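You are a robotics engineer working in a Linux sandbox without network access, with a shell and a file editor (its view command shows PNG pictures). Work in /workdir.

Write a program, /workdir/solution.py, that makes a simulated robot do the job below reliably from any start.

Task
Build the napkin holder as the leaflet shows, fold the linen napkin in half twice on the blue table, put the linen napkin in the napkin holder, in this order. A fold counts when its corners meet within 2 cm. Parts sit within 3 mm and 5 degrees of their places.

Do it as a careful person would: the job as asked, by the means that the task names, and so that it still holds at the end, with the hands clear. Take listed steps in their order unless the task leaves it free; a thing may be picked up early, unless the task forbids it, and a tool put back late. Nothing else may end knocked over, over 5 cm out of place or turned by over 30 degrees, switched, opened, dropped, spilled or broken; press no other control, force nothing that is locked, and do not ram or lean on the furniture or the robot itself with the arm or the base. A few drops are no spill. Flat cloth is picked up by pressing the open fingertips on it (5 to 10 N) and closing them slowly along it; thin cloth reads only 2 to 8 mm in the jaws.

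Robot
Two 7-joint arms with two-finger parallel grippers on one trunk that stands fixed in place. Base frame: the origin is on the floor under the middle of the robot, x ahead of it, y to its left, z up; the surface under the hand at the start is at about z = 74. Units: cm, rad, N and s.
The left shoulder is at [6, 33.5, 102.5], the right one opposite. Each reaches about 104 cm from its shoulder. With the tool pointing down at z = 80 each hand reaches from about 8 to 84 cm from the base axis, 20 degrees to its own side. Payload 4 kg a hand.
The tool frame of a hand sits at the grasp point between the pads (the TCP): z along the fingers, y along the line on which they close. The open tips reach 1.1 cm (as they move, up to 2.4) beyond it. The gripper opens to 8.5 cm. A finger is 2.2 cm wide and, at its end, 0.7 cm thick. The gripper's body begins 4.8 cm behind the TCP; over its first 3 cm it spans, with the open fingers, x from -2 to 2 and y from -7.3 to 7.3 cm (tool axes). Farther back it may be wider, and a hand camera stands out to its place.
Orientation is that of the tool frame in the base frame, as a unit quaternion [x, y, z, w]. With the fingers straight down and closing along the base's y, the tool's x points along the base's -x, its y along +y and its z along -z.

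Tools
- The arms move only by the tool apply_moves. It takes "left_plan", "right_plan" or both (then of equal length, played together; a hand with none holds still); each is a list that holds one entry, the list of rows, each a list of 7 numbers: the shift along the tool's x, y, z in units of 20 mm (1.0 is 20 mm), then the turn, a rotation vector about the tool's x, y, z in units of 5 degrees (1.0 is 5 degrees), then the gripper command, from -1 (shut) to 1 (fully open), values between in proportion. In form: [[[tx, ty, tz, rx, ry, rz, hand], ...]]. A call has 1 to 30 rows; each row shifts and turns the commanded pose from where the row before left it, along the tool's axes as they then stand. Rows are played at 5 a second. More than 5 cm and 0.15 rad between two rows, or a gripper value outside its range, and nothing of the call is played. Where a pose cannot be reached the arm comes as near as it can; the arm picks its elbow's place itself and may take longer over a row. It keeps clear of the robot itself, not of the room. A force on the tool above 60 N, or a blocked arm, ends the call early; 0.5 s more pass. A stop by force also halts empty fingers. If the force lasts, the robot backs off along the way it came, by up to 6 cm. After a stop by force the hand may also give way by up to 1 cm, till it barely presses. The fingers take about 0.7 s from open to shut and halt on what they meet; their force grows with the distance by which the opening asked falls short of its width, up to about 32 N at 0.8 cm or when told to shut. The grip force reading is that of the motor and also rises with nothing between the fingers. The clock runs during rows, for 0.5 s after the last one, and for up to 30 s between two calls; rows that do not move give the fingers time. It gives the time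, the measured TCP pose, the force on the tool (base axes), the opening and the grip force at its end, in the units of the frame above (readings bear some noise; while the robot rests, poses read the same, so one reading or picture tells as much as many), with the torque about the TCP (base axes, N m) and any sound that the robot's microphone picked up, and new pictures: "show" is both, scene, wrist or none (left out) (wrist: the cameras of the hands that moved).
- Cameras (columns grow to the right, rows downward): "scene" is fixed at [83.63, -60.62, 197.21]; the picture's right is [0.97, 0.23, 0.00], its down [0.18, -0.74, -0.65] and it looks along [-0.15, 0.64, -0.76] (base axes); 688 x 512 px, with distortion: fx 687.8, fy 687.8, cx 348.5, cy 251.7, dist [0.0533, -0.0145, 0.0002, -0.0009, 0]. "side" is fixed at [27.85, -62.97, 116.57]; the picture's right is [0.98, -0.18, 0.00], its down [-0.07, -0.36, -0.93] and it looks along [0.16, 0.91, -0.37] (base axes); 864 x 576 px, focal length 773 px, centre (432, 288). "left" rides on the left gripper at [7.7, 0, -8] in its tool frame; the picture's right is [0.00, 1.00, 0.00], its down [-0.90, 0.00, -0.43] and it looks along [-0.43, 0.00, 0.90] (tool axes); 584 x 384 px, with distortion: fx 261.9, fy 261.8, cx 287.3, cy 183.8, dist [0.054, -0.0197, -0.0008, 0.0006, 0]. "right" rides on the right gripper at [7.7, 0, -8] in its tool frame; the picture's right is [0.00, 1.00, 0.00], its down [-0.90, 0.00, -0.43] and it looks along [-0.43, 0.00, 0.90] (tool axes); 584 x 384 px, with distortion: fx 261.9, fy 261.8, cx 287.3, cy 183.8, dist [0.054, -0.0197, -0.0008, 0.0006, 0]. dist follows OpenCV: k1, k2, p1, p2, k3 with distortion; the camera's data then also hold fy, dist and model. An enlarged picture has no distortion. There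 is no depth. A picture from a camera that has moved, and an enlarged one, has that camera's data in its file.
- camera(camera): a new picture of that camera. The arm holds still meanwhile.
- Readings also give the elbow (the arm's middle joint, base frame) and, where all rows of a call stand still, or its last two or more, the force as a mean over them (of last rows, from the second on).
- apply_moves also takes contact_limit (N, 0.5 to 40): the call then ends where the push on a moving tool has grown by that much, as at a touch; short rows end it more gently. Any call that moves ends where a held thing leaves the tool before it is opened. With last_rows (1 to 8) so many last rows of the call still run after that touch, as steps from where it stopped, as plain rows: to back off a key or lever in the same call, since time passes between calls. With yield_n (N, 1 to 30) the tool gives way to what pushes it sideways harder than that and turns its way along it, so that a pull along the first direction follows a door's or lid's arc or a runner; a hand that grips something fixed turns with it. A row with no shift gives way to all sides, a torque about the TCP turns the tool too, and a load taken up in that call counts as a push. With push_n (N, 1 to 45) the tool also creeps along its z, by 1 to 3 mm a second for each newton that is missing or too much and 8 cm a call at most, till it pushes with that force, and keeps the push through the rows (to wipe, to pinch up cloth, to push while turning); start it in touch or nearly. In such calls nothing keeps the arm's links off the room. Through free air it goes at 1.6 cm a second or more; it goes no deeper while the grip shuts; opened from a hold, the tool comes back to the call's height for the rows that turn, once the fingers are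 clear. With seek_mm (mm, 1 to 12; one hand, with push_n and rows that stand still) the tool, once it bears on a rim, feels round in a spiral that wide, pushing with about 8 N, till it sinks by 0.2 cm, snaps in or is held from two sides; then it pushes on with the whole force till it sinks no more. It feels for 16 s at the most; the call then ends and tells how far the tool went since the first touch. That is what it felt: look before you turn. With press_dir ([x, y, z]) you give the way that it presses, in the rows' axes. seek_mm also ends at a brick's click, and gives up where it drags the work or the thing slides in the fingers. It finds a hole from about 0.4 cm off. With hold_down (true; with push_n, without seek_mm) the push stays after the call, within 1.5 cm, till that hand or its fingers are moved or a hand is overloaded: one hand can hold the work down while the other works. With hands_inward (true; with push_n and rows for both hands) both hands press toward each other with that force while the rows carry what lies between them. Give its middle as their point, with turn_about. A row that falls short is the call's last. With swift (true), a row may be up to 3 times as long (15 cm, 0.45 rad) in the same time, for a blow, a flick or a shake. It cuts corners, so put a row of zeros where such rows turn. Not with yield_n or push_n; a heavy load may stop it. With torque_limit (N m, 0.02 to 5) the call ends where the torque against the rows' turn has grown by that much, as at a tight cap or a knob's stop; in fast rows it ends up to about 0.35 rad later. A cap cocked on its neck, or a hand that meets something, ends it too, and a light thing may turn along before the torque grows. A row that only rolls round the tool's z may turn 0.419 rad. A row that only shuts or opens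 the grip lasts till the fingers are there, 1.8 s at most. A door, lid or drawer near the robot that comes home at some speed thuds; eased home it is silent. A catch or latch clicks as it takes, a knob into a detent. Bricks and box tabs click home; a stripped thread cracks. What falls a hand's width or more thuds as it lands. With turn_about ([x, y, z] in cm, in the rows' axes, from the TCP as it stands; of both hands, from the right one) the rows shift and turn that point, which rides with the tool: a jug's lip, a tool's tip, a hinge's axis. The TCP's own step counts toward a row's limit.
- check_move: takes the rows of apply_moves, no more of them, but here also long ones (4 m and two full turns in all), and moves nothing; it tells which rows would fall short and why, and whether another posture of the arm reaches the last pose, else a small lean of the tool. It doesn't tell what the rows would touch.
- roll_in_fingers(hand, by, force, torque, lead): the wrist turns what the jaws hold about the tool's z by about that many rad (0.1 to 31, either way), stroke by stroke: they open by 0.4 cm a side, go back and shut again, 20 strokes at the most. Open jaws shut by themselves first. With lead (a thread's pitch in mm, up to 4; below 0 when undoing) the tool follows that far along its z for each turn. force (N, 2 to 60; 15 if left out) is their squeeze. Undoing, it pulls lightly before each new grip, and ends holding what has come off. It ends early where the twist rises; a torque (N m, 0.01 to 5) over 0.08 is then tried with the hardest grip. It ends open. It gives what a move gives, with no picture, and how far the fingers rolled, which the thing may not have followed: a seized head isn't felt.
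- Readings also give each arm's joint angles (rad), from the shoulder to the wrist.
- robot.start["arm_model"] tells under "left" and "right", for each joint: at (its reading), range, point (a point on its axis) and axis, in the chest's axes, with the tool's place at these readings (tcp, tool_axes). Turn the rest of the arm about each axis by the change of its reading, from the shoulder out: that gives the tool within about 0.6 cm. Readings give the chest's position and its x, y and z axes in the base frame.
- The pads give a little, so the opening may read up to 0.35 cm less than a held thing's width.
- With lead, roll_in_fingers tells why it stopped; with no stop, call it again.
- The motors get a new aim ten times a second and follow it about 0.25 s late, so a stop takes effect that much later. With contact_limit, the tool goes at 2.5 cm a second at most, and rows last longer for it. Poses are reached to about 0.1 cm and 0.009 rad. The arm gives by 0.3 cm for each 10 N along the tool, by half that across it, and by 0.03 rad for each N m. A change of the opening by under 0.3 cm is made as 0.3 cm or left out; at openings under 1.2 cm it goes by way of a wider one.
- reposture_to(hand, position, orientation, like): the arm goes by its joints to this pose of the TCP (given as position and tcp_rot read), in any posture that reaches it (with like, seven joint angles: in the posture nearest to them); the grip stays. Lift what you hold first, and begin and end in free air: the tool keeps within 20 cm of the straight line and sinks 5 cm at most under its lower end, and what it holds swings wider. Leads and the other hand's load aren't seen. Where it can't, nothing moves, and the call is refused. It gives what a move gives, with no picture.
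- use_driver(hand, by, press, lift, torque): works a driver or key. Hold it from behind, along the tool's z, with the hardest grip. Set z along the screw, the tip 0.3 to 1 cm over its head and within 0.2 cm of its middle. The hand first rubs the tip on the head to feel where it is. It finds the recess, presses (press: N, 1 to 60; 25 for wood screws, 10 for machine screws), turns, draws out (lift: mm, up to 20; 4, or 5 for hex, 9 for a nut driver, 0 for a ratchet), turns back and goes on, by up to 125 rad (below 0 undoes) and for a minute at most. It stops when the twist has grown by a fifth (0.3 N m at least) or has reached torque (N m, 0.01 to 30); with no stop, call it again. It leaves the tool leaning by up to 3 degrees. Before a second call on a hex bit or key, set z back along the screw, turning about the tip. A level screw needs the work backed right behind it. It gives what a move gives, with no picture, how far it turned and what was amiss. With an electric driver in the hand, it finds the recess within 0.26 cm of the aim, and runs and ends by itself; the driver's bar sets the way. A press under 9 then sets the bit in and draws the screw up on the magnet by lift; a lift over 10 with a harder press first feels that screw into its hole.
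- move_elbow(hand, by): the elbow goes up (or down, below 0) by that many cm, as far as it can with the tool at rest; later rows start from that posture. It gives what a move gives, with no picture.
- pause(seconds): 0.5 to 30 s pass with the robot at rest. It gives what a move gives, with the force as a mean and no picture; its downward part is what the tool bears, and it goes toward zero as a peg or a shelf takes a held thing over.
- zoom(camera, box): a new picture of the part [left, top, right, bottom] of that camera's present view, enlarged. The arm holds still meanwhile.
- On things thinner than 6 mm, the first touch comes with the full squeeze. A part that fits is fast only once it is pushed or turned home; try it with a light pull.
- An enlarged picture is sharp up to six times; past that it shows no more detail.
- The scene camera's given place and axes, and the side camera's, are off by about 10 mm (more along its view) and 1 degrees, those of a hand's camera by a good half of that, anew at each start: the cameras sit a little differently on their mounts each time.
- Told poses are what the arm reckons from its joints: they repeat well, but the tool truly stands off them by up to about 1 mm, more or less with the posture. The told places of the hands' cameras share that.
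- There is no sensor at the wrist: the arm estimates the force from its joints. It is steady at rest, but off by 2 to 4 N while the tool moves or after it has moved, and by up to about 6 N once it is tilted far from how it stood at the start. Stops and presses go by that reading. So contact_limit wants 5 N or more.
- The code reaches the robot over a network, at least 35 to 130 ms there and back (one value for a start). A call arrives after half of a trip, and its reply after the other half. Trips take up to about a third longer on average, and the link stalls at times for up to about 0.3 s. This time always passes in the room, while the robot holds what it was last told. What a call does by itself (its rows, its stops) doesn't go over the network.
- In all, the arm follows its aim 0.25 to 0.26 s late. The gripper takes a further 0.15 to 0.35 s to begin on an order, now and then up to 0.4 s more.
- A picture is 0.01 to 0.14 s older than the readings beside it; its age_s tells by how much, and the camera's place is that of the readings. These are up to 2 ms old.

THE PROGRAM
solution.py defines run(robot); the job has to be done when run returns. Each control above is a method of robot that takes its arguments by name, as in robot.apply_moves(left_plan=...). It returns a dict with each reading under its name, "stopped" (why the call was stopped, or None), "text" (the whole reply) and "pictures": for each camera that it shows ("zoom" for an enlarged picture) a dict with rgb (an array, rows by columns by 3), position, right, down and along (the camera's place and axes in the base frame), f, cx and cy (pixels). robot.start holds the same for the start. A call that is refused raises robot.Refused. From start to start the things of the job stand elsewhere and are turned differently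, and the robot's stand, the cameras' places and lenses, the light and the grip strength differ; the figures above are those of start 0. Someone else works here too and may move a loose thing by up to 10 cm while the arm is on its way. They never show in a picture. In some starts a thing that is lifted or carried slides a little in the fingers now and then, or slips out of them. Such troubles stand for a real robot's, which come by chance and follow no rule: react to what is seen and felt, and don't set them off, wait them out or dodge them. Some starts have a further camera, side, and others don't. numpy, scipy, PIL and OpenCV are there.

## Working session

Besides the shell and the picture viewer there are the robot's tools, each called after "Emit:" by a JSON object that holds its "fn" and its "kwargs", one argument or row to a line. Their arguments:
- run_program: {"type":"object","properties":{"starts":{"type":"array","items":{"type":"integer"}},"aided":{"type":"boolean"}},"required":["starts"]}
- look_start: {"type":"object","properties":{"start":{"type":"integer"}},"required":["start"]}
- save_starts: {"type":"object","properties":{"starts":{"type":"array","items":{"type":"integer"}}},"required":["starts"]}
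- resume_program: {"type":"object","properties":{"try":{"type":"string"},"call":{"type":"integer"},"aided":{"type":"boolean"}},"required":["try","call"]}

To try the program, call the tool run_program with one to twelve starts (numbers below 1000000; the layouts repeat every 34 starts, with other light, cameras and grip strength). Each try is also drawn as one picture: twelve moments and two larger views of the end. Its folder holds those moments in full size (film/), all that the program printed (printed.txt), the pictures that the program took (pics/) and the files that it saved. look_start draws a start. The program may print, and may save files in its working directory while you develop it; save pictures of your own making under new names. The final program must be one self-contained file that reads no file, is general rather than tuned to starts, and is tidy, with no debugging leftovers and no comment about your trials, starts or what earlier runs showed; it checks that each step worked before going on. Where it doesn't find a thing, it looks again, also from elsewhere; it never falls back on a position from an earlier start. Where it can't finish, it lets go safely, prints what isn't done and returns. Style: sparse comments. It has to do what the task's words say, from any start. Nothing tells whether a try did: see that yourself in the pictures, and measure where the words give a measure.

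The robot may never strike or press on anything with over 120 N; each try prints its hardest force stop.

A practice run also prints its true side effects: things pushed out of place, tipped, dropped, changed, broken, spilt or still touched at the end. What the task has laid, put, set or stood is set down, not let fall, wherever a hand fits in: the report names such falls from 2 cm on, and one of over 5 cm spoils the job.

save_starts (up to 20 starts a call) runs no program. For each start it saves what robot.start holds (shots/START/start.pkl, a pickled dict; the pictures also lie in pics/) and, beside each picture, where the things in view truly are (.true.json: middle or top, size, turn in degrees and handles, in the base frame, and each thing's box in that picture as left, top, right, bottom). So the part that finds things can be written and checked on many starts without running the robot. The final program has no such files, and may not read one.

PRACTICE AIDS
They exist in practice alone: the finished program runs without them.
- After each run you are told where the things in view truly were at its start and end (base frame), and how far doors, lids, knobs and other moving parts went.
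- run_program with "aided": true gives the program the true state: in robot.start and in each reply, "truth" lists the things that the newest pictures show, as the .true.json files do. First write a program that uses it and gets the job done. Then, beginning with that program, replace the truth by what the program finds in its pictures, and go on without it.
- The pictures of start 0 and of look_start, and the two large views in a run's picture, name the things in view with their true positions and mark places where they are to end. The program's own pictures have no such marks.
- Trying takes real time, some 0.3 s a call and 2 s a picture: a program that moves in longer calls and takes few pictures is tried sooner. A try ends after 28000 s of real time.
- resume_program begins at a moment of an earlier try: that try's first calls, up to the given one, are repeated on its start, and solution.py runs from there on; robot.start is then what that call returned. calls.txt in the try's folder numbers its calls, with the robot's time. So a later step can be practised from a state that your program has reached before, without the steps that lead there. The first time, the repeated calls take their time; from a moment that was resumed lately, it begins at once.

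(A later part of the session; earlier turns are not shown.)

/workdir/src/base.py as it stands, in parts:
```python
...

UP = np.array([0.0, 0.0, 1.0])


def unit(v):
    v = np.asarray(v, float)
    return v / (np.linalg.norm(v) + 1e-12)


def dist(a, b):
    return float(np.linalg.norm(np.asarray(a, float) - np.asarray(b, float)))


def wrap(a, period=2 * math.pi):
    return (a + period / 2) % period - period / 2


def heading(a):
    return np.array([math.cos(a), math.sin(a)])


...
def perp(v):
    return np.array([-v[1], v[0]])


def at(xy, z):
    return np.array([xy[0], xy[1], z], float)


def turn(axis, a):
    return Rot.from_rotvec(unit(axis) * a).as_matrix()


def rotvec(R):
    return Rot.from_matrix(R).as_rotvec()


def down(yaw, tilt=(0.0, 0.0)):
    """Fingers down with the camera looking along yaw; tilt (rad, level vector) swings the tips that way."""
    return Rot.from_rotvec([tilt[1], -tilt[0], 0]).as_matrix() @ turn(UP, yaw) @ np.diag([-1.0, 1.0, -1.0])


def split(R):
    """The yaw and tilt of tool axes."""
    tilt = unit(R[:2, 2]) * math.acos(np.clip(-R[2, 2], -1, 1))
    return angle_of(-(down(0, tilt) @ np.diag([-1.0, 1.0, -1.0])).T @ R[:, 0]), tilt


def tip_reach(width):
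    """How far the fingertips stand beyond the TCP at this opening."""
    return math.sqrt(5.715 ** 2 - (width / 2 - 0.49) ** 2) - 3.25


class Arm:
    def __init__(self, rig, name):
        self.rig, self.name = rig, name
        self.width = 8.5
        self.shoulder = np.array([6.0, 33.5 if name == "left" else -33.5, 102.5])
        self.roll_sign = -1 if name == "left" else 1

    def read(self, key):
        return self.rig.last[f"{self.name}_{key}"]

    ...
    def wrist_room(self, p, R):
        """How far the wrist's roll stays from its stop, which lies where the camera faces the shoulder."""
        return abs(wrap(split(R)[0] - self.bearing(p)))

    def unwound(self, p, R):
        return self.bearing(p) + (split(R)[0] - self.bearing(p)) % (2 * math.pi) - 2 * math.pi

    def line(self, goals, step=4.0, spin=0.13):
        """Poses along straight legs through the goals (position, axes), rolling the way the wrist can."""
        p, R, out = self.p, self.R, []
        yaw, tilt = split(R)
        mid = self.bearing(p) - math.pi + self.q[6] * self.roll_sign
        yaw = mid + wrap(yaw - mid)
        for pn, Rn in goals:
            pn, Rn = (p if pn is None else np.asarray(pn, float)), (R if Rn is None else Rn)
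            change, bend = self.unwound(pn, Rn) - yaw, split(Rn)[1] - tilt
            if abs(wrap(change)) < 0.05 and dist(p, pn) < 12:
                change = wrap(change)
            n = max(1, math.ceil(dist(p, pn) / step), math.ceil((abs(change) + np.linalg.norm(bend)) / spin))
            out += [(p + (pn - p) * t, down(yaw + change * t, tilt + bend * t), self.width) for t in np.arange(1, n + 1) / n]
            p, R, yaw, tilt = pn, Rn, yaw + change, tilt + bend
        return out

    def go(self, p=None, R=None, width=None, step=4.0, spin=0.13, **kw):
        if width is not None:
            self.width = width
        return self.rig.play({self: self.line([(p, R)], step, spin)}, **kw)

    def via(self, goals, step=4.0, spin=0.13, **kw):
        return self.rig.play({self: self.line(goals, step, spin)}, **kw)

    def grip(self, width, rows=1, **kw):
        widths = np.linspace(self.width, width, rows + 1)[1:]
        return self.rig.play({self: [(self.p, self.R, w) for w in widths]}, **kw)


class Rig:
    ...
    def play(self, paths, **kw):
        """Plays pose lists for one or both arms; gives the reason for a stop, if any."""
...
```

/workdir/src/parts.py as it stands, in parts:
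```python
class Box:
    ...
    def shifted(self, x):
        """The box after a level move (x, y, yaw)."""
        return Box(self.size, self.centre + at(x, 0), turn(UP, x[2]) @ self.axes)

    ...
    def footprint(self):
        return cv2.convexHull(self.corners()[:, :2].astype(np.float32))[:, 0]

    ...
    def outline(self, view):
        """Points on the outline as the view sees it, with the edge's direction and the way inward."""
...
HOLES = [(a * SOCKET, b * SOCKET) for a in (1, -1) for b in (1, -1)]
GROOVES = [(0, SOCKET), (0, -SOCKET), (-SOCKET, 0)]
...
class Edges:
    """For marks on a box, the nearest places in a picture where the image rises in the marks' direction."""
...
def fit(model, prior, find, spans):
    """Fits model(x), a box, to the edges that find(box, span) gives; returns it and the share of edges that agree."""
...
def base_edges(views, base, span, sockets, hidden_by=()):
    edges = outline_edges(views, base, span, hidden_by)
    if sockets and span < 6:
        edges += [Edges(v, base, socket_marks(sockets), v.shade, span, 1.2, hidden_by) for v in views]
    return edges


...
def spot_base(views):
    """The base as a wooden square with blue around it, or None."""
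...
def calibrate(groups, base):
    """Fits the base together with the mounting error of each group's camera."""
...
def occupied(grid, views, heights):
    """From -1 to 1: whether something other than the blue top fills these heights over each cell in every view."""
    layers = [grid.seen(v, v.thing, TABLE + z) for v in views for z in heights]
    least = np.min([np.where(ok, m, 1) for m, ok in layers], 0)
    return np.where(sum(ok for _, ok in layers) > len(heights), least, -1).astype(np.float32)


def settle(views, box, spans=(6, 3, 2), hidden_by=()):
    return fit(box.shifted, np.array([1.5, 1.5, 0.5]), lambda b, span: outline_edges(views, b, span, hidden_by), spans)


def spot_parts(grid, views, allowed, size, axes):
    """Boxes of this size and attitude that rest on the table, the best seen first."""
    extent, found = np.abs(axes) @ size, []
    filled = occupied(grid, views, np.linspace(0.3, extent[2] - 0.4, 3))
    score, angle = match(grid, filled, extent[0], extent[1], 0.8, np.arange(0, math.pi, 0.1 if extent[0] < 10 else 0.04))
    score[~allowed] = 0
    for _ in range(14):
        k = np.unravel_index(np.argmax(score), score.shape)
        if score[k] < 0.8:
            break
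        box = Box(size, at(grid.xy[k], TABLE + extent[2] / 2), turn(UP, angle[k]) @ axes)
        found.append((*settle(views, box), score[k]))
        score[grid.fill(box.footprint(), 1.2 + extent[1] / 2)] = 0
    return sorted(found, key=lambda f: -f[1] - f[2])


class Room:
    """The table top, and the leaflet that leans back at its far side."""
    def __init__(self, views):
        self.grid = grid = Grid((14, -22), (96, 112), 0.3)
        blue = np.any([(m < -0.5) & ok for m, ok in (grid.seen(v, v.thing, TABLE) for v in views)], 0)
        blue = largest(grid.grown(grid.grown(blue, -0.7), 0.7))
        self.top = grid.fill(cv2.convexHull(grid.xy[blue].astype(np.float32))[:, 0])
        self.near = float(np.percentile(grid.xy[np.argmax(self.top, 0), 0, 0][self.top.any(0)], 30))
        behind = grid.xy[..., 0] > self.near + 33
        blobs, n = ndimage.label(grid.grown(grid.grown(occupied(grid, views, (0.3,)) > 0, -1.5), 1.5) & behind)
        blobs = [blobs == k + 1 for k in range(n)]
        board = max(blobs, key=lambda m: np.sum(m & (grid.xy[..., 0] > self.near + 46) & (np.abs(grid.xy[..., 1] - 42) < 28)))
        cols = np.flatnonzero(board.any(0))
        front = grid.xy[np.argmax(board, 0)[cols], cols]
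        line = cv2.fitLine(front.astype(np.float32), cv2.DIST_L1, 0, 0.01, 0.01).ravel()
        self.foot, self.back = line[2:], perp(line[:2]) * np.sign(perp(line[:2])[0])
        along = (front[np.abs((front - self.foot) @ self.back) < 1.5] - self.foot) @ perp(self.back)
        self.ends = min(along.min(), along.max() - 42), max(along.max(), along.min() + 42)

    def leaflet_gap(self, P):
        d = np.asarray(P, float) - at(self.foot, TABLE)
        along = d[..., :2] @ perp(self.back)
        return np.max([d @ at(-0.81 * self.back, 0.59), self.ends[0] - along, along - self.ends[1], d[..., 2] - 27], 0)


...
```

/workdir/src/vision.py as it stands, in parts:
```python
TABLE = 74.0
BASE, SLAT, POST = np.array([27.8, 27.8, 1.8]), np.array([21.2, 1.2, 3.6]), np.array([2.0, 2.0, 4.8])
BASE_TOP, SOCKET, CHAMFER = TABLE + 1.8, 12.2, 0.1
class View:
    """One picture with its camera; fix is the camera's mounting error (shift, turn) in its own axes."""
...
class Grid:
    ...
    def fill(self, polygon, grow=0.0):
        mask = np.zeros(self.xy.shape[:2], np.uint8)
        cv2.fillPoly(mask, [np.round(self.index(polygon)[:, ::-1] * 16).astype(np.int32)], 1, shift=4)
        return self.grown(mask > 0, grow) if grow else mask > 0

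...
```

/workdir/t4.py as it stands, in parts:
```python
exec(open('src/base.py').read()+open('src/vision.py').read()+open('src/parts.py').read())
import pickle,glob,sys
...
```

View /workdir/v/a.jpg

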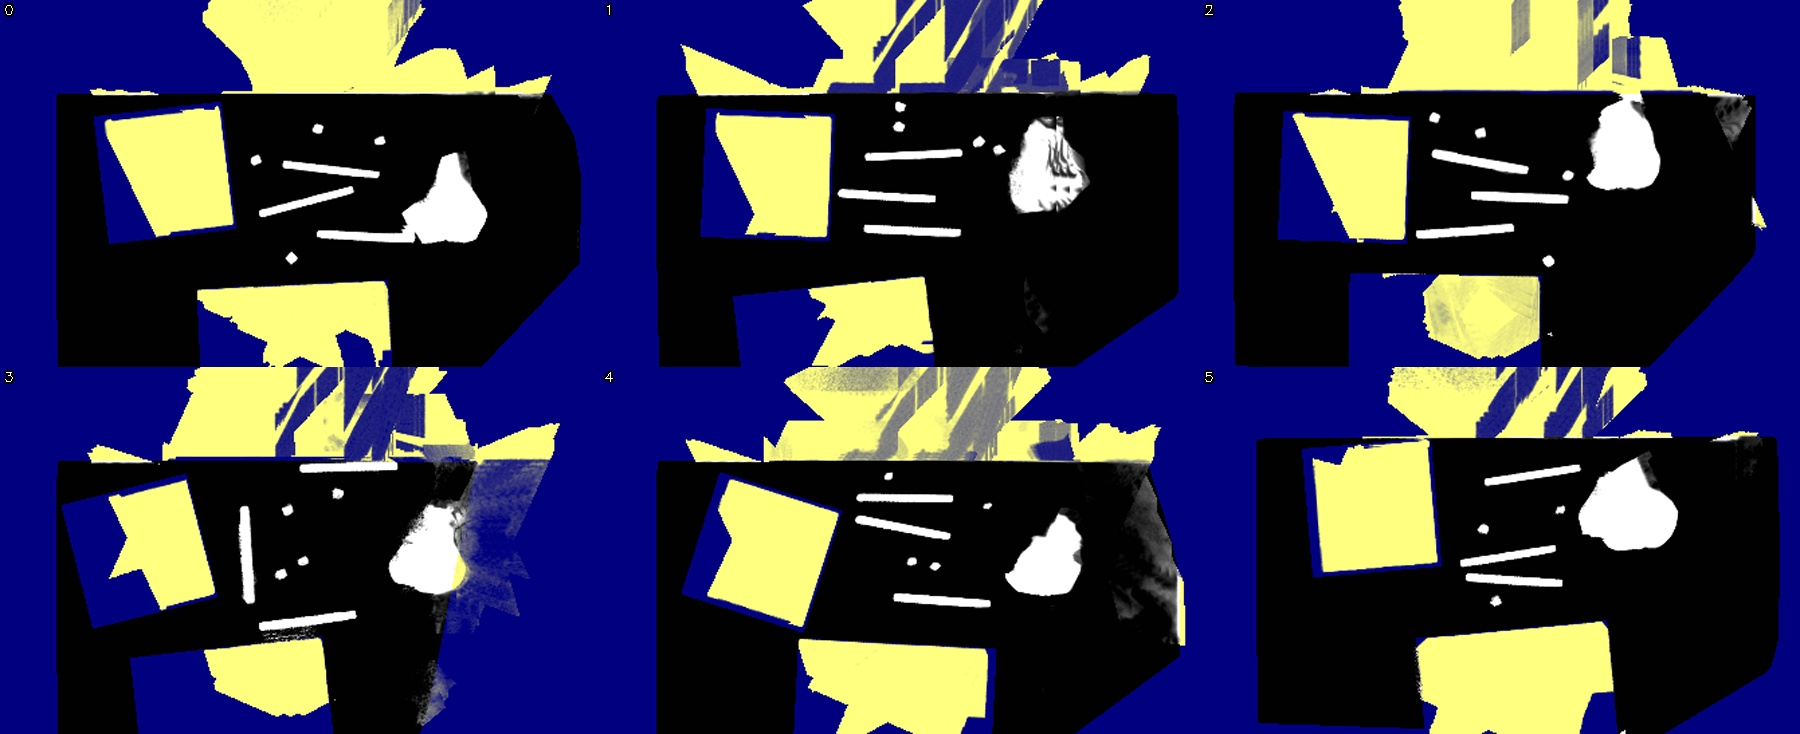

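```bash
cd /workdir && python3 - <<'E'
s=open('src/parts.py').read()
s=s.replace('''    least = np.min([np.where(ok, m, 1) for m, ok in layers], 0)
    return np.where(sum(ok for _, ok in layers) > len(heights), least, -1).astype(np.float32)''','''    lowest = np.sort([np.where(ok, m, 1) for m, ok in layers], 0)[:len(heights)].mean(0)
    return np.where(sum(ok for _, ok in layers) > len(heights), lowest, -1).astype(np.float32)''')
s=s.replace('''        self.top = grid.fill(cv2.convexHull(grid.xy[blue].astype(np.float32))[:, 0])
        self.near = float(np.percentile(grid.xy[np.argmax(self.top, 0), 0, 0][self.top.any(0)], 30))
''','''        self.near = float(np.percentile(grid.xy[np.argmax(blue, 0), 0, 0][blue.any(0)], 20))
        self.right = float(np.percentile(grid.xy[0, np.argmax(blue, 1), 1][blue.any(1)], 20))
''')
s=s.replace('''        self.ends = min(along.min(), along.max() - 42), max(along.max(), along.min() + 42)
''','''        self.ends = min(along.min(), along.max() - 42), max(along.max(), along.min() + 42)
        level = np.dstack([grid.xy, np.full(blue.shape, TABLE)])
        self.top = np.all((grid.xy > (self.near, self.right)) & (grid.xy < (self.near + 64, 100)), -1) & (self.leaflet_gap(level) > 0.3)
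''')
s=s.replace("found.append((*settle(views, box), score[k]))","box, share = settle(views, box)\n        if share > 0.55 and share + score[k] > 1.8:\n            found.append((share + score[k], box))")
s=s.replace("return sorted(found, key=lambda f: -f[1] - f[2])","return [box for _, box in sorted(found, key=lambda f: -f[0])]")
open('src/parts.py','w').write(s)

s=open('src/base.py').read()
s=s.replace('''        self.roll_sign = -1 if name == "left" else 1
''','''        self.roll_sign = -1 if name == "left" else 1
        self.fix = np.zeros(6)
''')
s=s.replace('''    def unwound(self''','''    def stretch(self, p, R):
        """How far the wrist would stand beyond its reach."""
        return dist(p - 31 * R[:, 2], self.shoulder) - 71

    def look(self):
        return View(self.rig.call("camera", camera=self.name)["pictures"][self.name], self.fix, self.opening)

    def unwound(self''')
s=s.replace("def line(self, goals, step=4.0, spin=0.13)","def line(self, goals, step=4.5, spin=0.14)").replace("step=4.0, spin=0.13","step=4.5, spin=0.14")
s=s.replace("UP = np.array([0.0, 0.0, 1.0])\n",'''UP = np.array([0.0, 0.0, 1.0])


class Trouble(Exception):
    pass
''')
open('src/base.py','w').write(s)
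E
cat > src/build.py <<'E'


def hand_points(p, R, width):
    """Points on the fingers, the gripper's body, the camera and the wrist."""
    y, tip = width / 2, tip_reach(width)
    half = [(x, y + dy, tip - dz) for x in (-1.1, 0, 1.1) for dy, dz in ((0, 0), (0.7, 0), (0.9, 1.5), (1.2, 3.2))]
    half += [(x, b, z) for x in (-2, 2) for b, z in ((y + 3.6, tip - 5), (7.3, -5.5), (7.3, -7.8))]
    half += [(10.5, 3, -7), (10.5, 3, -12), (5, 3, -6.5)] + [(x, b, z) for x, b in ((6, 0), (4, 4), (0, 6), (-4, 4), (-6, 0)) for z in (-14, -22)]
    return p + np.array(half + [(x, -b, z) for x, b, z in half]) @ R.T


def pad_box(size, x):
    """A held part in the tool's frame, after a slide (x, z), a swing between the pads and a little play."""
    R = turn((0, 1, 0), x[2]) @ turn(UP, x[4]) @ turn((1, 0, 0), x[5])
    return Box(size.size, R @ size.centre + (x[0], x[3], x[1]), R @ size.axes)


class Builder:
    """Puts the slats and posts into the base with the left hand."""

    def __init__(self, rig):
        self.rig, self.arm = rig, rig.left
        self.base = self.room = self.held = None
        self.loose, self.filled = [], []

    def free_sockets(self, size):
        return [s for s in (GROOVES if size is SLAT else HOLES) if s not in self.filled]

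    def seat(self, socket):
        size, sunk = (POST, 1.2) if all(socket) else (SLAT, 0.9)
        centre = self.base.points(at(socket, (BASE[2] + size[2]) / 2 - sunk))
        return Box(size, centre, self.base.axes @ turn(UP, 0 if socket[1] else math.pi / 2))

    def seated(self):
        return [self.seat(s) for s in self.filled]

    def view_from(self, arm, p, yaw, tilt=(0, 0)):
        rise = [(at(arm.p, 92), None)] if arm.p[2] < 90 else []
        arm.width = 8.5 if arm.p[2] >= 90 else arm.width
        arm.via(rise + [(p, down(yaw, tilt))])
        return arm.look()

    def circle(self, arm, centre, yaws):
        """Views of the base from different sides, heights and leans."""
        plan = zip(yaws, (96, 101, 95, 99), (6, -6, 7, -7), (0.0, -0.25, 0.1, -0.15))
        return [self.view_from(arm, at(centre + perp(heading(yaw)) * side - heading(yaw) * lean * 20, z), yaw, heading(yaw) * lean) for yaw, z, side, lean in plan]

    def survey(self):
        stations = [((50, 26, 102), -4.7), ((56, 45, 104), -3.1), ((48, 72, 102), -1.5), ((42, 58, 102), -0.1), ((44, 38, 102), -0.7)]
        if dist(self.arm.p, stations[0][0]) > dist(self.arm.p, stations[-2][0]):
            stations.reverse()
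        return [self.view_from(self.arm, p, yaw) for p, yaw in stations]

    def get_bearings(self):
        left, right = self.rig.left, self.rig.right
        first = [right.look()]
        for p, yaw in (((40, 10, 108), -0.1), ((50, -2, 108), -4.4), (None, None)):
            self.base = spot_base(first)
            if self.base or p is None:
                break
            first.append(self.view_from(right, p, yaw))
        if not self.base:
            raise Trouble("the holder's base was not found")
        centre = self.base.centre[:2]
        theirs = first + self.circle(right, centre, (-0.2, -1.4, -2.5, -3.4))
        right.go((26, -34, 108), down(-2.5))
        survey = self.survey()
        ours = self.circle(left, centre, (-4.7, -3.6, -2.4, -1.4))
        self.base, fixes, share = calibrate([ours + survey, theirs], spot_base(ours[-2:] + theirs[-2:]) or self.base)
        dbg('cal', self, share, fixes)
        if share < 0.6:
            raise Trouble("the cameras could not be checked against the base")
        left.fix, right.fix = fixes
        self.room = Room(survey + ours + theirs)
        self.find_parts(survey)

    def find_parts(self, views):
        grid = self.room.grid
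        allowed = self.room.top & ~grid.fill(self.base.footprint(), 0.3)
        self.loose = []
        for size in (SLAT, POST):
            if self.free_sockets(size):
                for box in spot_parts(grid, views, allowed, size, np.eye(3))[:len(self.free_sockets(size))]:
                    self.loose.append(box)
                    allowed &= ~grid.fill(box.footprint(), 0.8)
        dbg('parts', self)

    def find_base(self, views):
        rough = spot_base(views)
        if rough:
            rough = rough.shifted((0, 0, wrap(rough.yaw - self.base.yaw, math.pi / 2) - (rough.yaw - self.base.yaw)))
            self.base = rough
            return self.refit_base(views, (10, 5, 3, 2))
        return False

    def refit_base(self, views, spans=(5, 3, 2)):
        hidden = self.seated() + ([self.held_box()] if self.held else [])
        sockets = self.free_sockets(SLAT) + self.free_sockets(POST)
        base, share = fit(self.base.shifted, np.array([1, 1, 0.05]), lambda b, span: base_edges(views, b, span, sockets, hidden), spans)
        dbg('base', self, base, share)
        if share > 0.6:
            self.base = base
        return share > 0.6

    def held_box(self, held=None):
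        held, p, R = held or self.held, self.arm.p, self.arm.R
        return Box(held.size, p + R @ held.centre, R @ held.axes)

    @staticmethod
    def tool_for(held, box):
        R = box.axes @ held.axes.T
        return box.centre - R @ held.centre, R

    def cost(self, held, box, width, others):
        """How awkward it is to hold the box there with this grasp; infinite where it cannot be done."""
        p, R = self.tool_for(held, box)
        stretch, room = self.arm.stretch(p + 4 * UP, R), self.arm.wrist_room(p, R)
        points = hand_points(p, R, width)
        gap = min([self.room.leaflet_gap(points).min() - 1] + [o.gap(points).min() for o in others])
        if stretch > 0.5 or room < 0.4 or gap < -0.35:
            return math.inf
        return max(0, stretch + 2) * 0.4 + 4 * max(0, 0.5 - gap) + 2 * max(0, 0.8 - room)

    def goals(self, held):
        """The seats that this grasp can fill, with their cost."""
        out, turns = [], 2 if held.size is SLAT else 4
        for socket in self.free_sockets(held.size):
            for k in range(turns):
                goal = self.seat(socket).shifted((0, 0, 2 * math.pi * k / turns))
                out.append((self.cost(held, Box(goal.size, goal.centre + UP * 0.8, goal.axes), goal.size[1] + 0.8, self.seated()), socket, goal))
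        return [g for g in out if g[0] < math.inf]

    def plan(self, parts):
        """The part and the grasp that are easiest to take and to put in."""
        options = []
        for part in parts:
            slat = part.size is SLAT
            others = [o for o in self.loose if o is not part] + self.seated() + [self.base]
            for shift in (2.0, 3.5, 5.0, 6.5) if slat else (0.0,):
                for lean in (0, 0.15, -0.15, 0.3, -0.3, 0.45, -0.45):
                    R = down(math.pi, (lean, 0))
                    p = np.array([shift, 0, part.size[2] / 2 - 1.55]) - R[:, 2] * tip_reach(part.size[1])
                    held = Box(part.size, -R.T @ p, R.T)
                    goals = self.goals(held)
                    for k in range(0, 4, 2 if slat else 1):
                        box = part.shifted((0, 0, k * math.pi / 2))
                        take = self.cost(held, box, part.size[1] + 1.6, others) + 3 * abs(lean) + 0.1 * shift
                        roll = self.arm.unwound(*self.tool_for(held, box))
                        for put, socket, goal in goals:
                            swing = abs(self.arm.unwound(*self.tool_for(held, goal)) - roll)
                            options.append((take + put + 0.1 * swing, part, box, held))
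        best = min(options, key=lambda o: o[0], default=(math.inf,))
        return best[1:] if best[0] < math.inf else None

    def travel(self, p, R):
        """Goes over everything on the table, and turns only well away from the leaflet."""
        arm, z = self.arm, max(p[2], 90)
        limit = self.room.foot[0] - (14 if self.held and self.held.size is SLAT else 4)
        inner = [np.array([min(q[0], limit), q[1], z]) for q in (arm.p, p)]
        goals = [(at(arm.p, max(arm.p[2], z - 2)), None), (inner[0], None), (inner[1], R), (at(p, max(p[2], z - 2)), R), (p, R)]
        return arm.via(goals)

    def arrive(self, p, R):
        for _ in range(3):
            self.arm.go(p, R, step=2.5)
            if dist(self.arm.p, p) < 0.07 and np.linalg.norm(rotvec(self.arm.R.T @ R)) < 0.008:
                break

    def take(self, part, box, held):
        arm, width = self.arm, part.size[1]
        others = [o for o in self.loose if o is not part]
        p, R = self.tool_for(held, box)
        arm.width = width + 3
        self.travel(p + UP * 6.5, R)
        for _ in range(2):
            found, share = settle([arm.look()], box, (12, 6, 3, 2), others)
            dbg('part', self, found, share)
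            if share < 0.6:
                return False
            shift, box = dist(found.centre, box.centre), found
            p, R = self.tool_for(held, box)
            if shift < 0.6:
                break
            arm.go(p + UP * 6.5, R)
        arm.go(p + UP * 2.2, R, width=width + 1.6)
        if arm.go(p, R, step=0.6, contact_limit=8):
            arm.go(p + UP * 8)
            return False
        arm.grip(0)
        self.loose.remove(part)
        if abs(arm.opening - width) > 0.3:
            arm.grip(width + 1.6)
            arm.go(p + UP * 8)
            return False
        R = arm.R
        self.held = Box(part.size, R.T @ (box.centre - arm.p), R.T @ box.axes)
        arm.go(arm.p + UP * 9, step=3)
        dbg('lifted', self)
        return True

    def holding(self):
        if self.held and abs(self.arm.opening - self.held.size[1]) > 0.35:
            self.held = None
        return self.held is not None

    def check_grasp(self, view):
        """Measures how the part sits between the pads."""
        held, p, R = self.held, self.arm.p, self.arm.R
        prior = np.array([0.5, 0.5, 0.1, 0.05, 0.006, 0.006])
        box, share = fit(lambda x: self.held_box(pad_box(held, x)), prior,
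                         lambda b, span: [Edges(view, b, b.outline(view), view.colour, span, 0.8)], (8, 4, 2))
        dbg('grasp', self, box, share)
        if share > 0.6:
            self.held = Box(held.size, R.T @ (box.centre - p), R.T @ box.axes)
        return share > 0.6

    def put_in(self):
        arm = self.arm
        for attempt in range(4):
            if not self.holding():
                return False
            goals = self.goals(self.held)
            if not goals:
                return False
            _, socket, goal = min(goals, key=lambda g: g[0] + 0.1 * abs(arm.unwound(*self.tool_for(self.held, g[2])) - arm.unwound(arm.p, arm.R)))
            p, R = self.tool_for(self.held, goal)
            aside = at(unit(self.base.centre[:2] - goal.centre[:2]) * 4 + unit(R[:2, 0]) * 3, 0) if goal.size is SLAT else 0
            self.travel(p + UP * 7 + aside, R)
            if not self.holding():
                return False
            view = arm.look()
            self.check_grasp(view)
            yaw = goal.yaw - self.base.yaw
            if not self.refit_base([view]):
                arm.go(at(self.base.centre * 0.6 + arm.p * 0.4, 104))
                self.find_base([arm.look()])
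                continue
            goal = self.seat(socket)
            goal = goal.shifted((0, 0, self.base.yaw + yaw - goal.yaw))
            p, R = self.tool_for(self.held, goal)
            sunk = BASE_TOP - goal.centre[2] + goal.size[2] / 2
            arm.go(p + UP * 7, R)
            self.arrive(p + UP * (sunk + 0.3), R)
            if not self.holding():
                return False
            dbg('hover', self, goal)
            self.rig.play({arm: [(arm.p, arm.R, 0)] * 4}, push_n=10, seek_mm=3, press_dir=[*map(float, -arm.R[2])])
            left = self.held_box().centre[2] - goal.centre[2]
            dbg('seek', self, goal, left)
            if left < sunk - 0.3:
                return self.press_home(socket, goal)
            arm.go(p + UP * 7, R, step=2)
        return False

    def press_home(self, socket, goal):
        arm = self.arm
        arm.go(arm.p + UP * 0.1)
        arm.grip(goal.size[1] + 0.9)
        self.held = None
        R = arm.R
        lowest = R[:, 2] * tip_reach(0) - R[:, 0] * np.clip(R[2, 0] * 20, -1, 1)
        p = goal.centre + UP * goal.size[2] / 2 - lowest
        arm.via([(arm.p + UP * 3.2, None), (p + UP * 2.2, R)])
        arm.go(p + UP * 1.3, R, width=0)
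        arm.go(p - UP * 0.9, R, step=0.3, contact_limit=7)
        self.rig.play({arm: [(arm.p, arm.R, 0)] * 4}, push_n=20, press_dir=[*map(float, -arm.R[2])])
        proud = arm.p[2] - p[2]
        dbg('press', self, goal, proud)
        arm.go(arm.p + UP * 7)
        if abs(proud) < 0.3:
            self.filled.append(socket)
        return abs(proud) < 0.3

    def build(self):
        self.get_bearings()
        for _ in range(20):
            size = SLAT if self.free_sockets(SLAT) else POST
            if not self.free_sockets(size):
                return
            plan = self.plan([b for b in self.loose if b.size is size])
            if not (plan and self.take(*plan) and self.put_in()):
                dbg('failed', self)
                if self.holding():
                    raise Trouble("a part does not go in")
                self.find_parts(self.survey())
                self.misses = getattr(self, 'misses', 0) + 1
                if self.misses > 2: break
        raise Trouble("the holder is not complete")
E
cat > src/dbg.py <<'E'

import pickle
T0 = time.time()
NAP = False
LOG = open('log.txt', 'w')
VIEWS = []
np.set_printoptions(precision=2, suppress=True, linewidth=200)
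def log(*a):
    print(*a, file=LOG, flush=True)
def truth(rig, name):
    return [t for t in rig.last.get('truth', []) if t['name'] == name and 'centre' in t]
def nap(rig):
    t = truth(rig, 'linen napkin')
    return t[0] if t else None
def st(rig, tag, arms='L'):
    o = f"[{rig.last['t']:.0f}s c{rig.calls} v{len(VIEWS)-1}] {tag}"
    for a in (rig.left, rig.right):
        if a.name[0].upper() in arms:
            o += f" {a.name[0].upper()} p={a.p} F={a.force} w={a.opening} gf={a.read('grip_force')}"
    n = nap(rig)
    if n and NAP: o += f" nap={n['own_corners']} open={n['lies_open']} top={n['top_z']}"
    log(o)
Rig.calls = 0
_call = Rig.call
def call(self, name, **kw):
    r = _call(self, name, **kw); self.calls += 1
    if r.get('stopped') and 'force on the tool changed' not in r['stopped']: log('   STOP', r['stopped'][:200])
    if 'seek_mm' in kw: log('   SEEK', r['text'][:260].replace('\n', ' '))
    return r
Rig.call = call
_look = Arm.look
def look(self):
    v = _look(self); pic = dict(self.rig.last['pictures'][self.name]); pic['rgb'] = None
    VIEWS.append(dict(arm=self.name, pic=pic, opening=self.opening, p=self.p, R=self.R, fix=self.fix, truth=self.rig.last.get('truth'), call=self.rig.calls))
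    cv2.imwrite(f'v{len(VIEWS)-1:03d}.png', v.rgb[..., ::-1])
    pickle.dump(VIEWS, open('views.pkl', 'wb'))
    return v
Arm.look = look
def err(rig, box):
    name, per = {21.2: ('side slat', 180), 2.0: ('corner post', 90), 27.8: ('napkin holder', 90)}[box.size[0]]
    T = truth(rig, name)
    if not T: return f'at {box.centre}'
    t = min(T, key=lambda t: dist(t['centre'], box.centre))
    return f"err {box.centre - t['centre']} {wrap(math.degrees(box.yaw) - t['yaw'], per):.0f} tilt {t['tilt']}/{math.degrees(math.acos(min(1,abs(box.axes[2,2])))):.1f}"
def dbg(tag, self, *a):
    rig = self.rig
    if tag == 'cal': st(rig, f'cal {a[0]:.2f} {a[1][:, :3].ravel()} {err(rig, self.base)}', '')
    elif tag == 'parts': st(rig, 'parts ' + ' '.join(f'{b.size[0]}{b.centre}' for b in self.loose), '')
    elif tag in ('base', 'part'): st(rig, f'{tag} {a[1]:.2f} {err(rig, a[0])}', '')
    elif tag == 'grasp':
        h = self.held_box(); VIEWS[-1]['held'] = (self.held.size, self.held.centre, self.held.axes)
        st(rig, f'{tag} {a[1]:.2f} {err(rig, a[0])} moved {a[0].centre - h.centre} {np.degrees(rotvec(h.axes.T @ a[0].axes))}', '')
    elif tag == 'hover': st(rig, f'hover {self.held_box().centre - a[0].centre} lean {np.linalg.norm(split(self.arm.R)[1]):.2f}')
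    elif tag == 'seek': st(rig, f'seek {self.held_box().centre - a[0].centre}')
    elif tag == 'press': st(rig, f'press {a[1]:.2f}')
    elif tag == 'lifted': st(rig, tag)
    else: st(rig, tag + ' ' + ' '.join(map(str, a)), '')
E
cat > exp.py <<'E'
def run(robot):
    rig = Rig(robot); b = Builder(rig)
    try:
        b.build()
    except Trouble as e:
        print('TROUBLE', e)
    b.view_from(rig.left, at(b.base.centre[:2]+[0,8],104), -1.6)
    print(len(b.filled), 'filled', getattr(b,'misses',0), round(time.time()-T0))
E
cat > mk.sh <<'E'
cat src/base.py src/vision.py src/parts.py src/build.py src/dbg.py "$@" > solution.py; python3 -m py_compile solution.py
E
sh mk.sh exp.py
cat > t3.py <<'E'
exec(open('src/base.py').read()+open('src/vision.py').read()+open('src/parts.py').read())
import pickle,glob,sys
np.set_printoptions(precision=2,suppress=True,linewidth=200)
for d in sorted(glob.glob('runs/013*')):
    P,T=pickle.load(open(d+'/views.pkl','rb')); c,A,fx=pickle.load(open(d+'/cal.pkl','rb'))
    V=[View(p[1],fx[int(p[0]=='right')],p[2]) for p in P]
    S=[V[k] for k in (0,6,7,11,13)]
    t0=time.time(); room=Room(V); g=room.grid
    allowed=room.top&~g.fill(Box(BASE,c,A).footprint(),0.5)
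    for size,name,per in ((SLAT,'side slat',180),(POST,'corner post',90)):
        o=[]
        for b in spot_parts(g,S,allowed,size,np.eye(3))[:6]:
            t=min([t for t in T if t['name']==name],key=lambda t:dist(t['centre'],b.centre)); allowed&=~g.fill(b.footprint(),0.8)
            o.append(f"[{dist(t['centre'],b.centre):.2f} {wrap(math.degrees(b.yaw)-t['yaw'],per):.0f}]")
        print(d[-7:],room.near,room.right,' '.join(o))
E
python3 t3.py
```

```text
_start1 35.00000000000005 -9.39999999999997 [0.08 -0] [0.03 -1] [0.09 -0]
_start1 35.00000000000005 -9.39999999999997 [0.09 1] [0.06 1] [0.10 -0] [0.05 -1]
start18 35.00000000000005 -9.39999999999997 [0.12 0] [0.16 0] [0.11 0]
start18 35.00000000000005 -9.39999999999997 [0.07 -0] [0.09 -1] [0.04 -1] [0.07 0]
_start2 35.00000000000005 -14.499999999999982 [0.17 0] [0.15 0] [0.14 -0]
_start2 35.00000000000005 -14.499999999999982 [0.16 1] [0.15 -2] [0.16 1] [0.05 -1]
start32 35.00000000000005 -9.39999999999997 [0.09 0] [0.01 -0] [0.09 -0]
start32 35.00000000000005 -9.39999999999997 [0.06 -5] [0.06 -1] [0.01 1] [0.09 2]
_start5 35.00000000000005 -9.39999999999997 [0.15 -1] [0.10 -0] [0.13 -0]
_start5 35.00000000000005 -9.39999999999997 [0.17 -1] [0.10 4] [0.24 4] [0.22 -0]
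_start8 29.900000000000038 -9.39999999999997 [0.07 -0] [0.07 0] [0.04 0]
_start8 29.900000000000038 -9.39999999999997 [0.08 2] [0.07 -1] [0.12 0]
```

Emit:
{"fn": "run_program", "kwargs": {
  "starts": [0,3,15,16,19,23,27,28],
  "aided": true
}}

```text
start 0: the program ran to its end; ended at 295 s after 164 calls; force stops 0; side effects: none; picture: runs/014_start0/film.png
truly, at the start (base frame, cm): napkin holder middle [56.6, 6.3, 74.9], turned -6.0 degrees; corner post middle [38.2, 51.1, 76.4], turned 84.0 degrees; corner post middle [47.1, 35.6, 76.4], turned -125.0 degrees; corner post middle [53.5, 60.1, 76.4], turned 125.0 degrees; corner post middle [42.2, 47.5, 76.4], turned -111.0 degrees; side slat middle [56.8, 28.4, 75.8], turned -163.0 degrees; side slat middle [47.7, 41.4, 75.8], turned 179.0 degrees; side slat middle [65.4, 47.4, 75.8], turned -89.0 degrees; linen napkin middle [57.0, 71.2, 76.2], its own corners [[57.9, 68.5, 74.6], [64.5, 63.5, 74.9], [65.4, 71.6, 77.6], [42.3, 77.5, 74.2]], 24% lying open; blue table top [68.5, 49.0, 74.0], turned 180.0 degrees; napkin holder top [56.6, 6.3, 75.8], turned -6.0 degrees
truly, at the end (base frame, cm): napkin holder middle [55.9, 6.2, 74.9], turned -6.0 degrees; corner post middle [42.5, -4.7, 77.0], turned 84.0 degrees; corner post middle [69.3, 17.0, 77.0], turned -96.0 degrees; corner post middle [66.8, -7.2, 77.0], turned 85.0 degrees; corner post middle [45.1, 19.6, 77.0], turned -96.0 degrees; side slat middle [68.1, 4.9, 76.7], turned -96.0 degrees; side slat middle [57.2, 18.3, 76.7], turned 174.0 degrees; side slat middle [43.8, 7.4, 76.7], turned -96.0 degrees; linen napkin middle [57.0, 71.2, 76.2], its own corners [[57.9, 68.5, 74.6], [64.5, 63.5, 74.9], [65.4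, 71.6, 77.6], [42.3, 77.5, 74.2]], 24% lying open; blue table top [68.5, 49.0, 74.0], turned 180.0 degrees; napkin holder top [55.9, 6.2, 75.8], turned -6.0 degrees
7 filled 0 313

start 3: the program ran to its end; ended at 264 s after 167 calls; force stops 0; side effects: none; picture: runs/014_start3/film.png
truly, at the start (base frame, cm): napkin holder middle [55.9, 12.4, 74.9], turned -78.0 degrees; corner post middle [65.3, 41.4, 76.4], turned -143.0 degrees; corner post middle [40.8, 61.2, 76.4], turned -53.0 degrees; corner post middle [59.9, 45.1, 76.4], turned -68.0 degrees; corner post middle [59.7, 34.3, 76.4], turned 40.0 degrees; side slat middle [48.3, 47.6, 75.8], turned -93.0 degrees; side slat middle [44.8, 43.6, 75.8], turned -91.0 degrees; side slat middle [53.5, 43.0, 75.8], turned -80.0 degrees; linen napkin middle [52.5, 81.9, 76.2], its own corners [[54.8, 78.7, 74.2], [61.4, 77.3, 74.4], [58.7, 82.7, 79.0], [38.1, 86.2, 74.3]], 23% lying open; blue table top [68.5, 49.0, 74.0], turned 180.0 degrees; napkin holder top [55.9, 12.4, 75.8], turned -78.0 degrees
truly, at the end (base frame, cm): napkin holder middle [55.5, 12.5, 74.9], turned -79.0 degrees; corner post middle [65.1, 26.8, 77.0], turned -169.0 degrees; corner post middle [45.9, -1.9, 77.0], turned -78.0 degrees; corner post middle [41.2, 22.1, 77.0], turned -79.0 degrees; corner post middle [69.9, 2.8, 77.0], turned 11.0 degrees; side slat middle [57.9, 0.5, 76.7], turned -169.0 degrees; side slat middle [53.1, 24.4, 76.7], turned -169.0 degrees; side slat middle [67.5, 14.8, 76.7], turned -79.0 degrees; linen napkin middle [52.5, 81.9, 76.2], its own corners [[54.8, 78.7, 74.2], [61.4, 77.3, 74.4], [58.7, 82.7, 79.0], [38.1, 86.2, 74.3]], 23% lying open; blue table top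 [68.5, 49.0, 74.0], turned 180.0 degrees; napkin holder top [55.5, 12.5, 75.8], turned -79.0 degrees; leaflet middle [87.7, 33.8, 87.3], turned -81.0 degrees
truly, parts that move: radio volume knob turns from 0 (shut) to 270 (open) degrees: 0 at the start, 0 to 0 on the way, 0 at the end
7 filled 0 296

start 15: the program ran to its end; ended at 315 s after 167 calls; force stops 0; side effects: none; picture: runs/014_start15/film.png
truly, at the start (base frame, cm): napkin holder middle [53.1, 14.8, 74.9], turned 139.0 degrees; corner post middle [39.2, 50.8, 76.4], turned -148.0 degrees; corner post middle [42.5, 45.4, 76.4], turned 177.0 degrees; corner post middle [41.2, 55.5, 76.4], turned -107.0 degrees; corner post middle [54.4, 60.3, 76.4], turned 107.0 degrees; side slat middle [54.8, 46.3, 75.8], turned 57.0 degrees; side slat middle [46.3, 65.1, 75.8], turned 177.0 degrees; side slat middle [65.7, 48.8, 75.8], turned 76.0 degrees; linen napkin middle [54.7, 76.0, 76.0], its own corners [[56.5, 72.1, 74.1], [63.3, 69.0, 74.9], [61.3, 79.0, 76.3], [41.0, 79.4, 74.1]], 22% lying open; blue table top [68.5, 49.0, 74.0], turned 180.0 degrees; napkin holder top [53.1, 14.8, 75.8], turned 139.0 degrees
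truly, at the end (base frame, cm): napkin holder middle [52.1, 14.9, 74.9], turned 137.0 degrees; corner post middle [51.5, 32.2, 77.0], turned -133.0 degrees; corner post middle [52.6, -2.3, 77.0], turned 137.0 degrees; corner post middle [69.3, 15.5, 77.0], turned -133.0 degrees; corner post middle [34.8, 14.4, 77.0], turned 137.0 degrees; side slat middle [43.1, 23.3, 76.7], turned 47.0 degrees; side slat middle [43.7, 6.1, 76.7], turned 137.0 degrees; side slat middle [61.0, 6.6, 76.7], turned 47.0 degrees; linen napkin middle [54.7, 76.0, 76.0], its own corners [[56.5, 72.1, 74.1], [63.3, 69.0, 74.9], [61.3, 79.0, 76.3], [41.0, 79.4, 74.1]], 22% lying open; blue table top [68.5, 49.0, 74.0], turned 180.0 degrees; napkin holder top [52.1, 14.9, 75.8], turned 137.0 degrees; leaflet middle [88.3, 34.2, 87.3], turned -83.0 degrees
7 filled 0 361

start 16: the program ran to its end; ended at 298 s after 166 calls; force stops 0; side effects: none; picture: runs/014_start16/film.png
truly, at the start (base frame, cm): napkin holder middle [49.5, 8.9, 74.9], turned 158.0 degrees; corner post middle [54.8, 35.9, 76.4], turned -135.0 degrees; corner post middle [39.3, 55.0, 76.4], turned -9.0 degrees; corner post middle [59.2, 30.1, 76.4], turned 111.0 degrees; corner post middle [56.0, 42.9, 76.4], turned -124.0 degrees; side slat middle [51.5, 54.1, 75.8], turned -133.0 degrees; side slat middle [36.5, 39.3, 75.8], turned -111.0 degrees; side slat middle [61.5, 47.0, 75.8], turned -89.0 degrees; linen napkin middle [50.5, 72.8, 75.8], its own corners [[52.6, 70.7, 75.1], [58.5, 66.8, 74.6], [49.1, 65.2, 74.1], [37.3, 81.3, 74.2]], 27% lying open; blue table top [63.5, 49.0, 74.0], turned 180.0 degrees; napkin holder top [49.5, 8.9, 75.8], turned 158.0 degrees; leaflet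 middle [80.0, 52.1, 87.3], turned -91.0 degrees
truly, at the end (base frame, cm): napkin holder middle [48.3, 9.1, 74.9], turned 157.0 degrees; corner post middle [54.9, -6.9, 77.0], turned -113.0 degrees; corner post middle [64.2, 15.7, 77.0], turned -23.0 degrees; corner post middle [32.3, 2.5, 77.0], turned 68.0 degrees; corner post middle [41.7, 25.1, 77.0], turned -113.0 degrees; side slat middle [59.6, 4.4, 76.7], turned -112.0 degrees; side slat middle [37.0, 13.8, 76.7], turned -113.0 degrees; side slat middle [43.6, -2.2, 76.7], turned -22.0 degrees; linen napkin middle [50.5, 72.8, 75.8], its own corners [[52.6, 70.7, 75.1], [58.5, 66.8, 74.6], [49.1, 65.2, 74.1], [37.3, 81.3, 74.2]], 27% lying open; blue table top [63.5, 49.0, 74.0], turned 180.0 degrees; napkin holder top [48.3, 9.1, 75.8], turned 157.0 degrees
7 filled 0 325

start 19: the program ran to its end; ended at 341 s after 179 calls; force stops 0; side effects: none; picture: runs/014_start19/film.png
truly, at the start (base frame, cm): napkin holder middle [48.1, 11.2, 74.9], turned 50.0 degrees; corner post middle [44.4, 42.9, 76.4], turned -178.0 degrees; corner post middle [45.0, 38.8, 76.4], turned -88.0 degrees; corner post middle [62.6, 34.1, 76.4], turned -52.0 degrees; corner post middle [42.7, 61.8, 76.4], turned 17.0 degrees; side slat middle [49.7, 49.3, 75.8], turned -95.0 degrees; side slat middle [56.0, 46.7, 75.8], turned -92.0 degrees; side slat middle [65.3, 56.1, 75.8], turned 81.0 degrees; linen napkin middle [48.8, 78.3, 76.2], its own corners [[50.7, 74.8, 74.1], [56.7, 71.4, 74.2], [57.5, 78.8, 77.4], [34.8, 83.5, 74.1]], 21% lying open; blue table top [63.5, 49.0, 74.0], turned 180.0 degrees; napkin holder top [48.1, 11.2, 75.8], turned 50.0 degrees
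truly, at the end (base frame, cm): napkin holder middle [47.2, 10.8, 74.9], turned 49.0 degrees; corner post middle [46.0, 28.0, 77.0], turned 138.0 degrees; corner post middle [30.0, 9.6, 77.0], turned -130.0 degrees; corner post middle [64.4, 11.9, 77.0], turned -41.0 degrees; corner post middle [48.4, -6.5, 77.0], turned 49.0 degrees; side slat middle [55.2, 19.9, 76.7], turned -41.0 degrees; side slat middle [39.2, 1.5, 76.7], turned -41.0 degrees; side slat middle [38.0, 18.8, 76.7], turned 49.0 degrees; linen napkin middle [48.8, 78.3, 76.2], its own corners [[50.7, 74.8, 74.1], [56.7, 71.4, 74.2], [57.5, 78.8, 77.4], [34.8, 83.5, 74.1]], 21% lying open; blue table top [63.5, 49.0, 74.0], turned 180.0 degrees; napkin holder top [47.2, 10.8, 75.8], turned 49.0 degrees
7 filled 0 394

start 23: the program ran to its end; ended at 336 s after 184 calls; force stops 0; side effects: none; picture: runs/014_start23/film.png
truly, at the start (base frame, cm): napkin holder middle [53.8, 10.8, 74.9], turned -34.0 degrees; corner post middle [38.1, 36.0, 76.4], turned -7.0 degrees; corner post middle [61.2, 34.9, 76.4], turned 123.0 degrees; corner post middle [49.4, 40.4, 76.4], turned -125.0 degrees; corner post middle [51.2, 60.5, 76.4], turned -147.0 degrees; side slat middle [41.6, 46.9, 75.8], turned 89.0 degrees; side slat middle [65.8, 53.0, 75.8], turned -104.0 degrees; side slat middle [54.8, 46.3, 75.8], turned -85.0 degrees; linen napkin middle [57.5, 76.1, 75.9], its own corners [[58.5, 72.6, 74.2], [64.7, 69.2, 74.6], [63.8, 76.8, 78.3], [43.6, 84.8, 74.1]], 25% lying open; blue table top [68.5, 49.0, 74.0], turned 180.0 degrees; napkin holder top [53.8, 10.8, 75.8], turned -34.0 degrees
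truly, at the end (base frame, cm): napkin holder middle [53.7, 10.7, 74.9], turned -33.0 degrees; corner post middle [70.6, 14.2, 77.0], turned -33.0 degrees; corner post middle [36.8, 7.2, 77.0], turned 147.0 degrees; corner post middle [57.2, -6.2, 77.0], turned -123.0 degrees; corner post middle [50.2, 27.6, 77.0], turned -123.0 degrees; side slat middle [43.5, 17.4, 76.7], turned 57.0 degrees; side slat middle [63.9, 4.0, 76.7], turned -123.0 degrees; side slat middle [60.4, 21.0, 76.7], turned -33.0 degrees; linen napkin middle [57.5, 76.1, 75.9], its own corners [[58.5, 72.6, 74.2], [64.7, 69.2, 74.6], [63.8, 76.8, 78.3], [43.6, 84.8, 74.1]], 25% lying open; blue table top [68.5, 49.0, 74.0], turned 180.0 degrees; napkin holder top [53.7, 10.7, 75.8], turned -33.0 degrees; leaflet middle [86.7, 39.5, 87.3], turned -96.0 degrees
truly, parts that move: radio volume knob turns from 0 (shut) to 270 (open) degrees: 0 at the start, 0 to 0 on the way, 0 at the end
7 filled 1 357

start 27: the program ran to its end; ended at 350 s after 184 calls; force stops 0; side effects: none; picture: runs/014_start27/film.png
truly, at the start (base frame, cm): napkin holder middle [43.9, 13.1, 74.9], turned -117.0 degrees; corner post middle [30.8, 56.5, 76.4], turned -78.0 degrees; corner post middle [30.5, 36.5, 76.4], turned -36.0 degrees; corner post middle [33.4, 64.1, 76.4], turned 119.0 degrees; corner post middle [39.1, 60.0, 76.4], turned -12.0 degrees; side slat middle [43.2, 53.6, 75.8], turned -86.0 degrees; side slat middle [48.9, 56.4, 75.8], turned -100.0 degrees; side slat middle [57.5, 60.2, 75.8], turned -79.0 degrees; linen napkin middle [40.6, 84.2, 75.8], its own corners [[42.9, 82.4, 74.0], [49.6, 78.5, 74.6], [47.5, 84.5, 77.3], [26.1, 91.2, 74.4]], 25%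 lying open; blue table top [58.5, 54.0, 74.0], turned -180.0 degrees; napkin holder top [43.9, 13.1, 75.8], turned -117.0 degrees; leaflet middle [77.4, 44.6, 87.3], turned -87.0 degrees
truly, at the end (base frame, cm): napkin holder middle [43.9, 13.4, 74.9], turned -118.0 degrees; corner post middle [60.4, 18.5, 77.0], turned -118.0 degrees; corner post middle [27.4, 8.3, 77.0], turned -28.0 degrees; corner post middle [49.1, -3.1, 77.0], turned 154.0 degrees; corner post middle [38.8, 29.9, 77.0], turned -28.0 degrees; side slat middle [49.5, 24.2, 76.7], turned -28.0 degrees; side slat middle [54.7, 7.7, 76.7], turned -118.0 degrees; side slat middle [38.2, 2.6, 76.7], turned -28.0 degrees; linen napkin middle [40.6, 84.2, 75.8], its own corners [[42.9, 82.4, 74.0], [49.6, 78.5, 74.6], [47.5, 84.5, 77.3], [26.1, 91.2, 74.4]], 25% lying open; blue table top [58.5, 54.0, 74.0], turned -180.0 degrees; napkin holder top [43.9, 13.4, 75.8], turned -118.0 degrees
7 filled 1 405

start 28: the program ran to its end; ended at 372 s after 205 calls; force stops 1, the hardest at 81 N; side effects: none; picture: runs/014_start28/film.png
truly, at the start (base frame, cm): napkin holder middle [52.6, 3.4, 74.9], turned 85.0 degrees; corner post middle [61.9, 59.2, 76.4], turned 17.0 degrees; corner post middle [41.6, 27.3, 76.4], turned 25.0 degrees; corner post middle [59.5, 23.3, 76.4], turned -21.0 degrees; corner post middle [46.3, 29.7, 76.4], turned 143.0 degrees; side slat middle [45.2, 43.3, 75.8], turned -78.0 degrees; side slat middle [60.7, 38.1, 75.8], turned -123.0 degrees; side slat middle [37.7, 57.2, 75.8], turned 80.0 degrees; linen napkin middle [54.7, 71.0, 76.0], its own corners [[56.5, 67.1, 74.1], [63.3, 64.0, 74.9], [61.3, 74.0, 76.3], [41.0, 74.4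, 74.1]], 22% lying open; blue table top [68.5, 44.0, 74.0], turned 180.0 degrees; napkin holder top [52.6, 3.4, 75.8], turned 85.0 degrees
truly, at the end (base frame, cm): napkin holder middle [52.3, 3.6, 74.9], turned 85.0 degrees; corner post middle [63.5, -9.6, 77.0], turned -5.0 degrees; corner post middle [41.3, 16.8, 77.0], turned -5.0 degrees; corner post middle [65.6, 14.7, 77.0], turned -5.0 degrees; corner post middle [37.5, 51.7, 75.0], turned 71.0 degrees; side slat middle [51.3, -8.5, 76.7], turned -5.0 degrees; side slat middle [53.4, 15.8, 76.7], turned 175.0 degrees; side slat middle [40.2, 4.6, 76.7], turned 85.0 degrees; linen napkin middle [54.7, 71.0, 76.0], its own corners [[56.5, 67.1, 74.1], [63.3, 64.0, 74.9], [61.3, 74.0, 76.3], [41.0, 74.4, 74.1]], 22% lying open; blue table top [68.5, 44.0, 74.0], turned 180.0 degrees; napkin holder top [52.3, 3.6, 75.8], turned 85.0 degrees; leaflet middle [85.2, 26.6, 87.3], turned -85.0 degrees
truly, parts that move: radio volume knob turns from 0 (shut) to 270 (open) degrees: 0 at the start, 0 to 0 on the way, 0 at the end
TROUBLE the holder is not complete
5 filled 3 383
```

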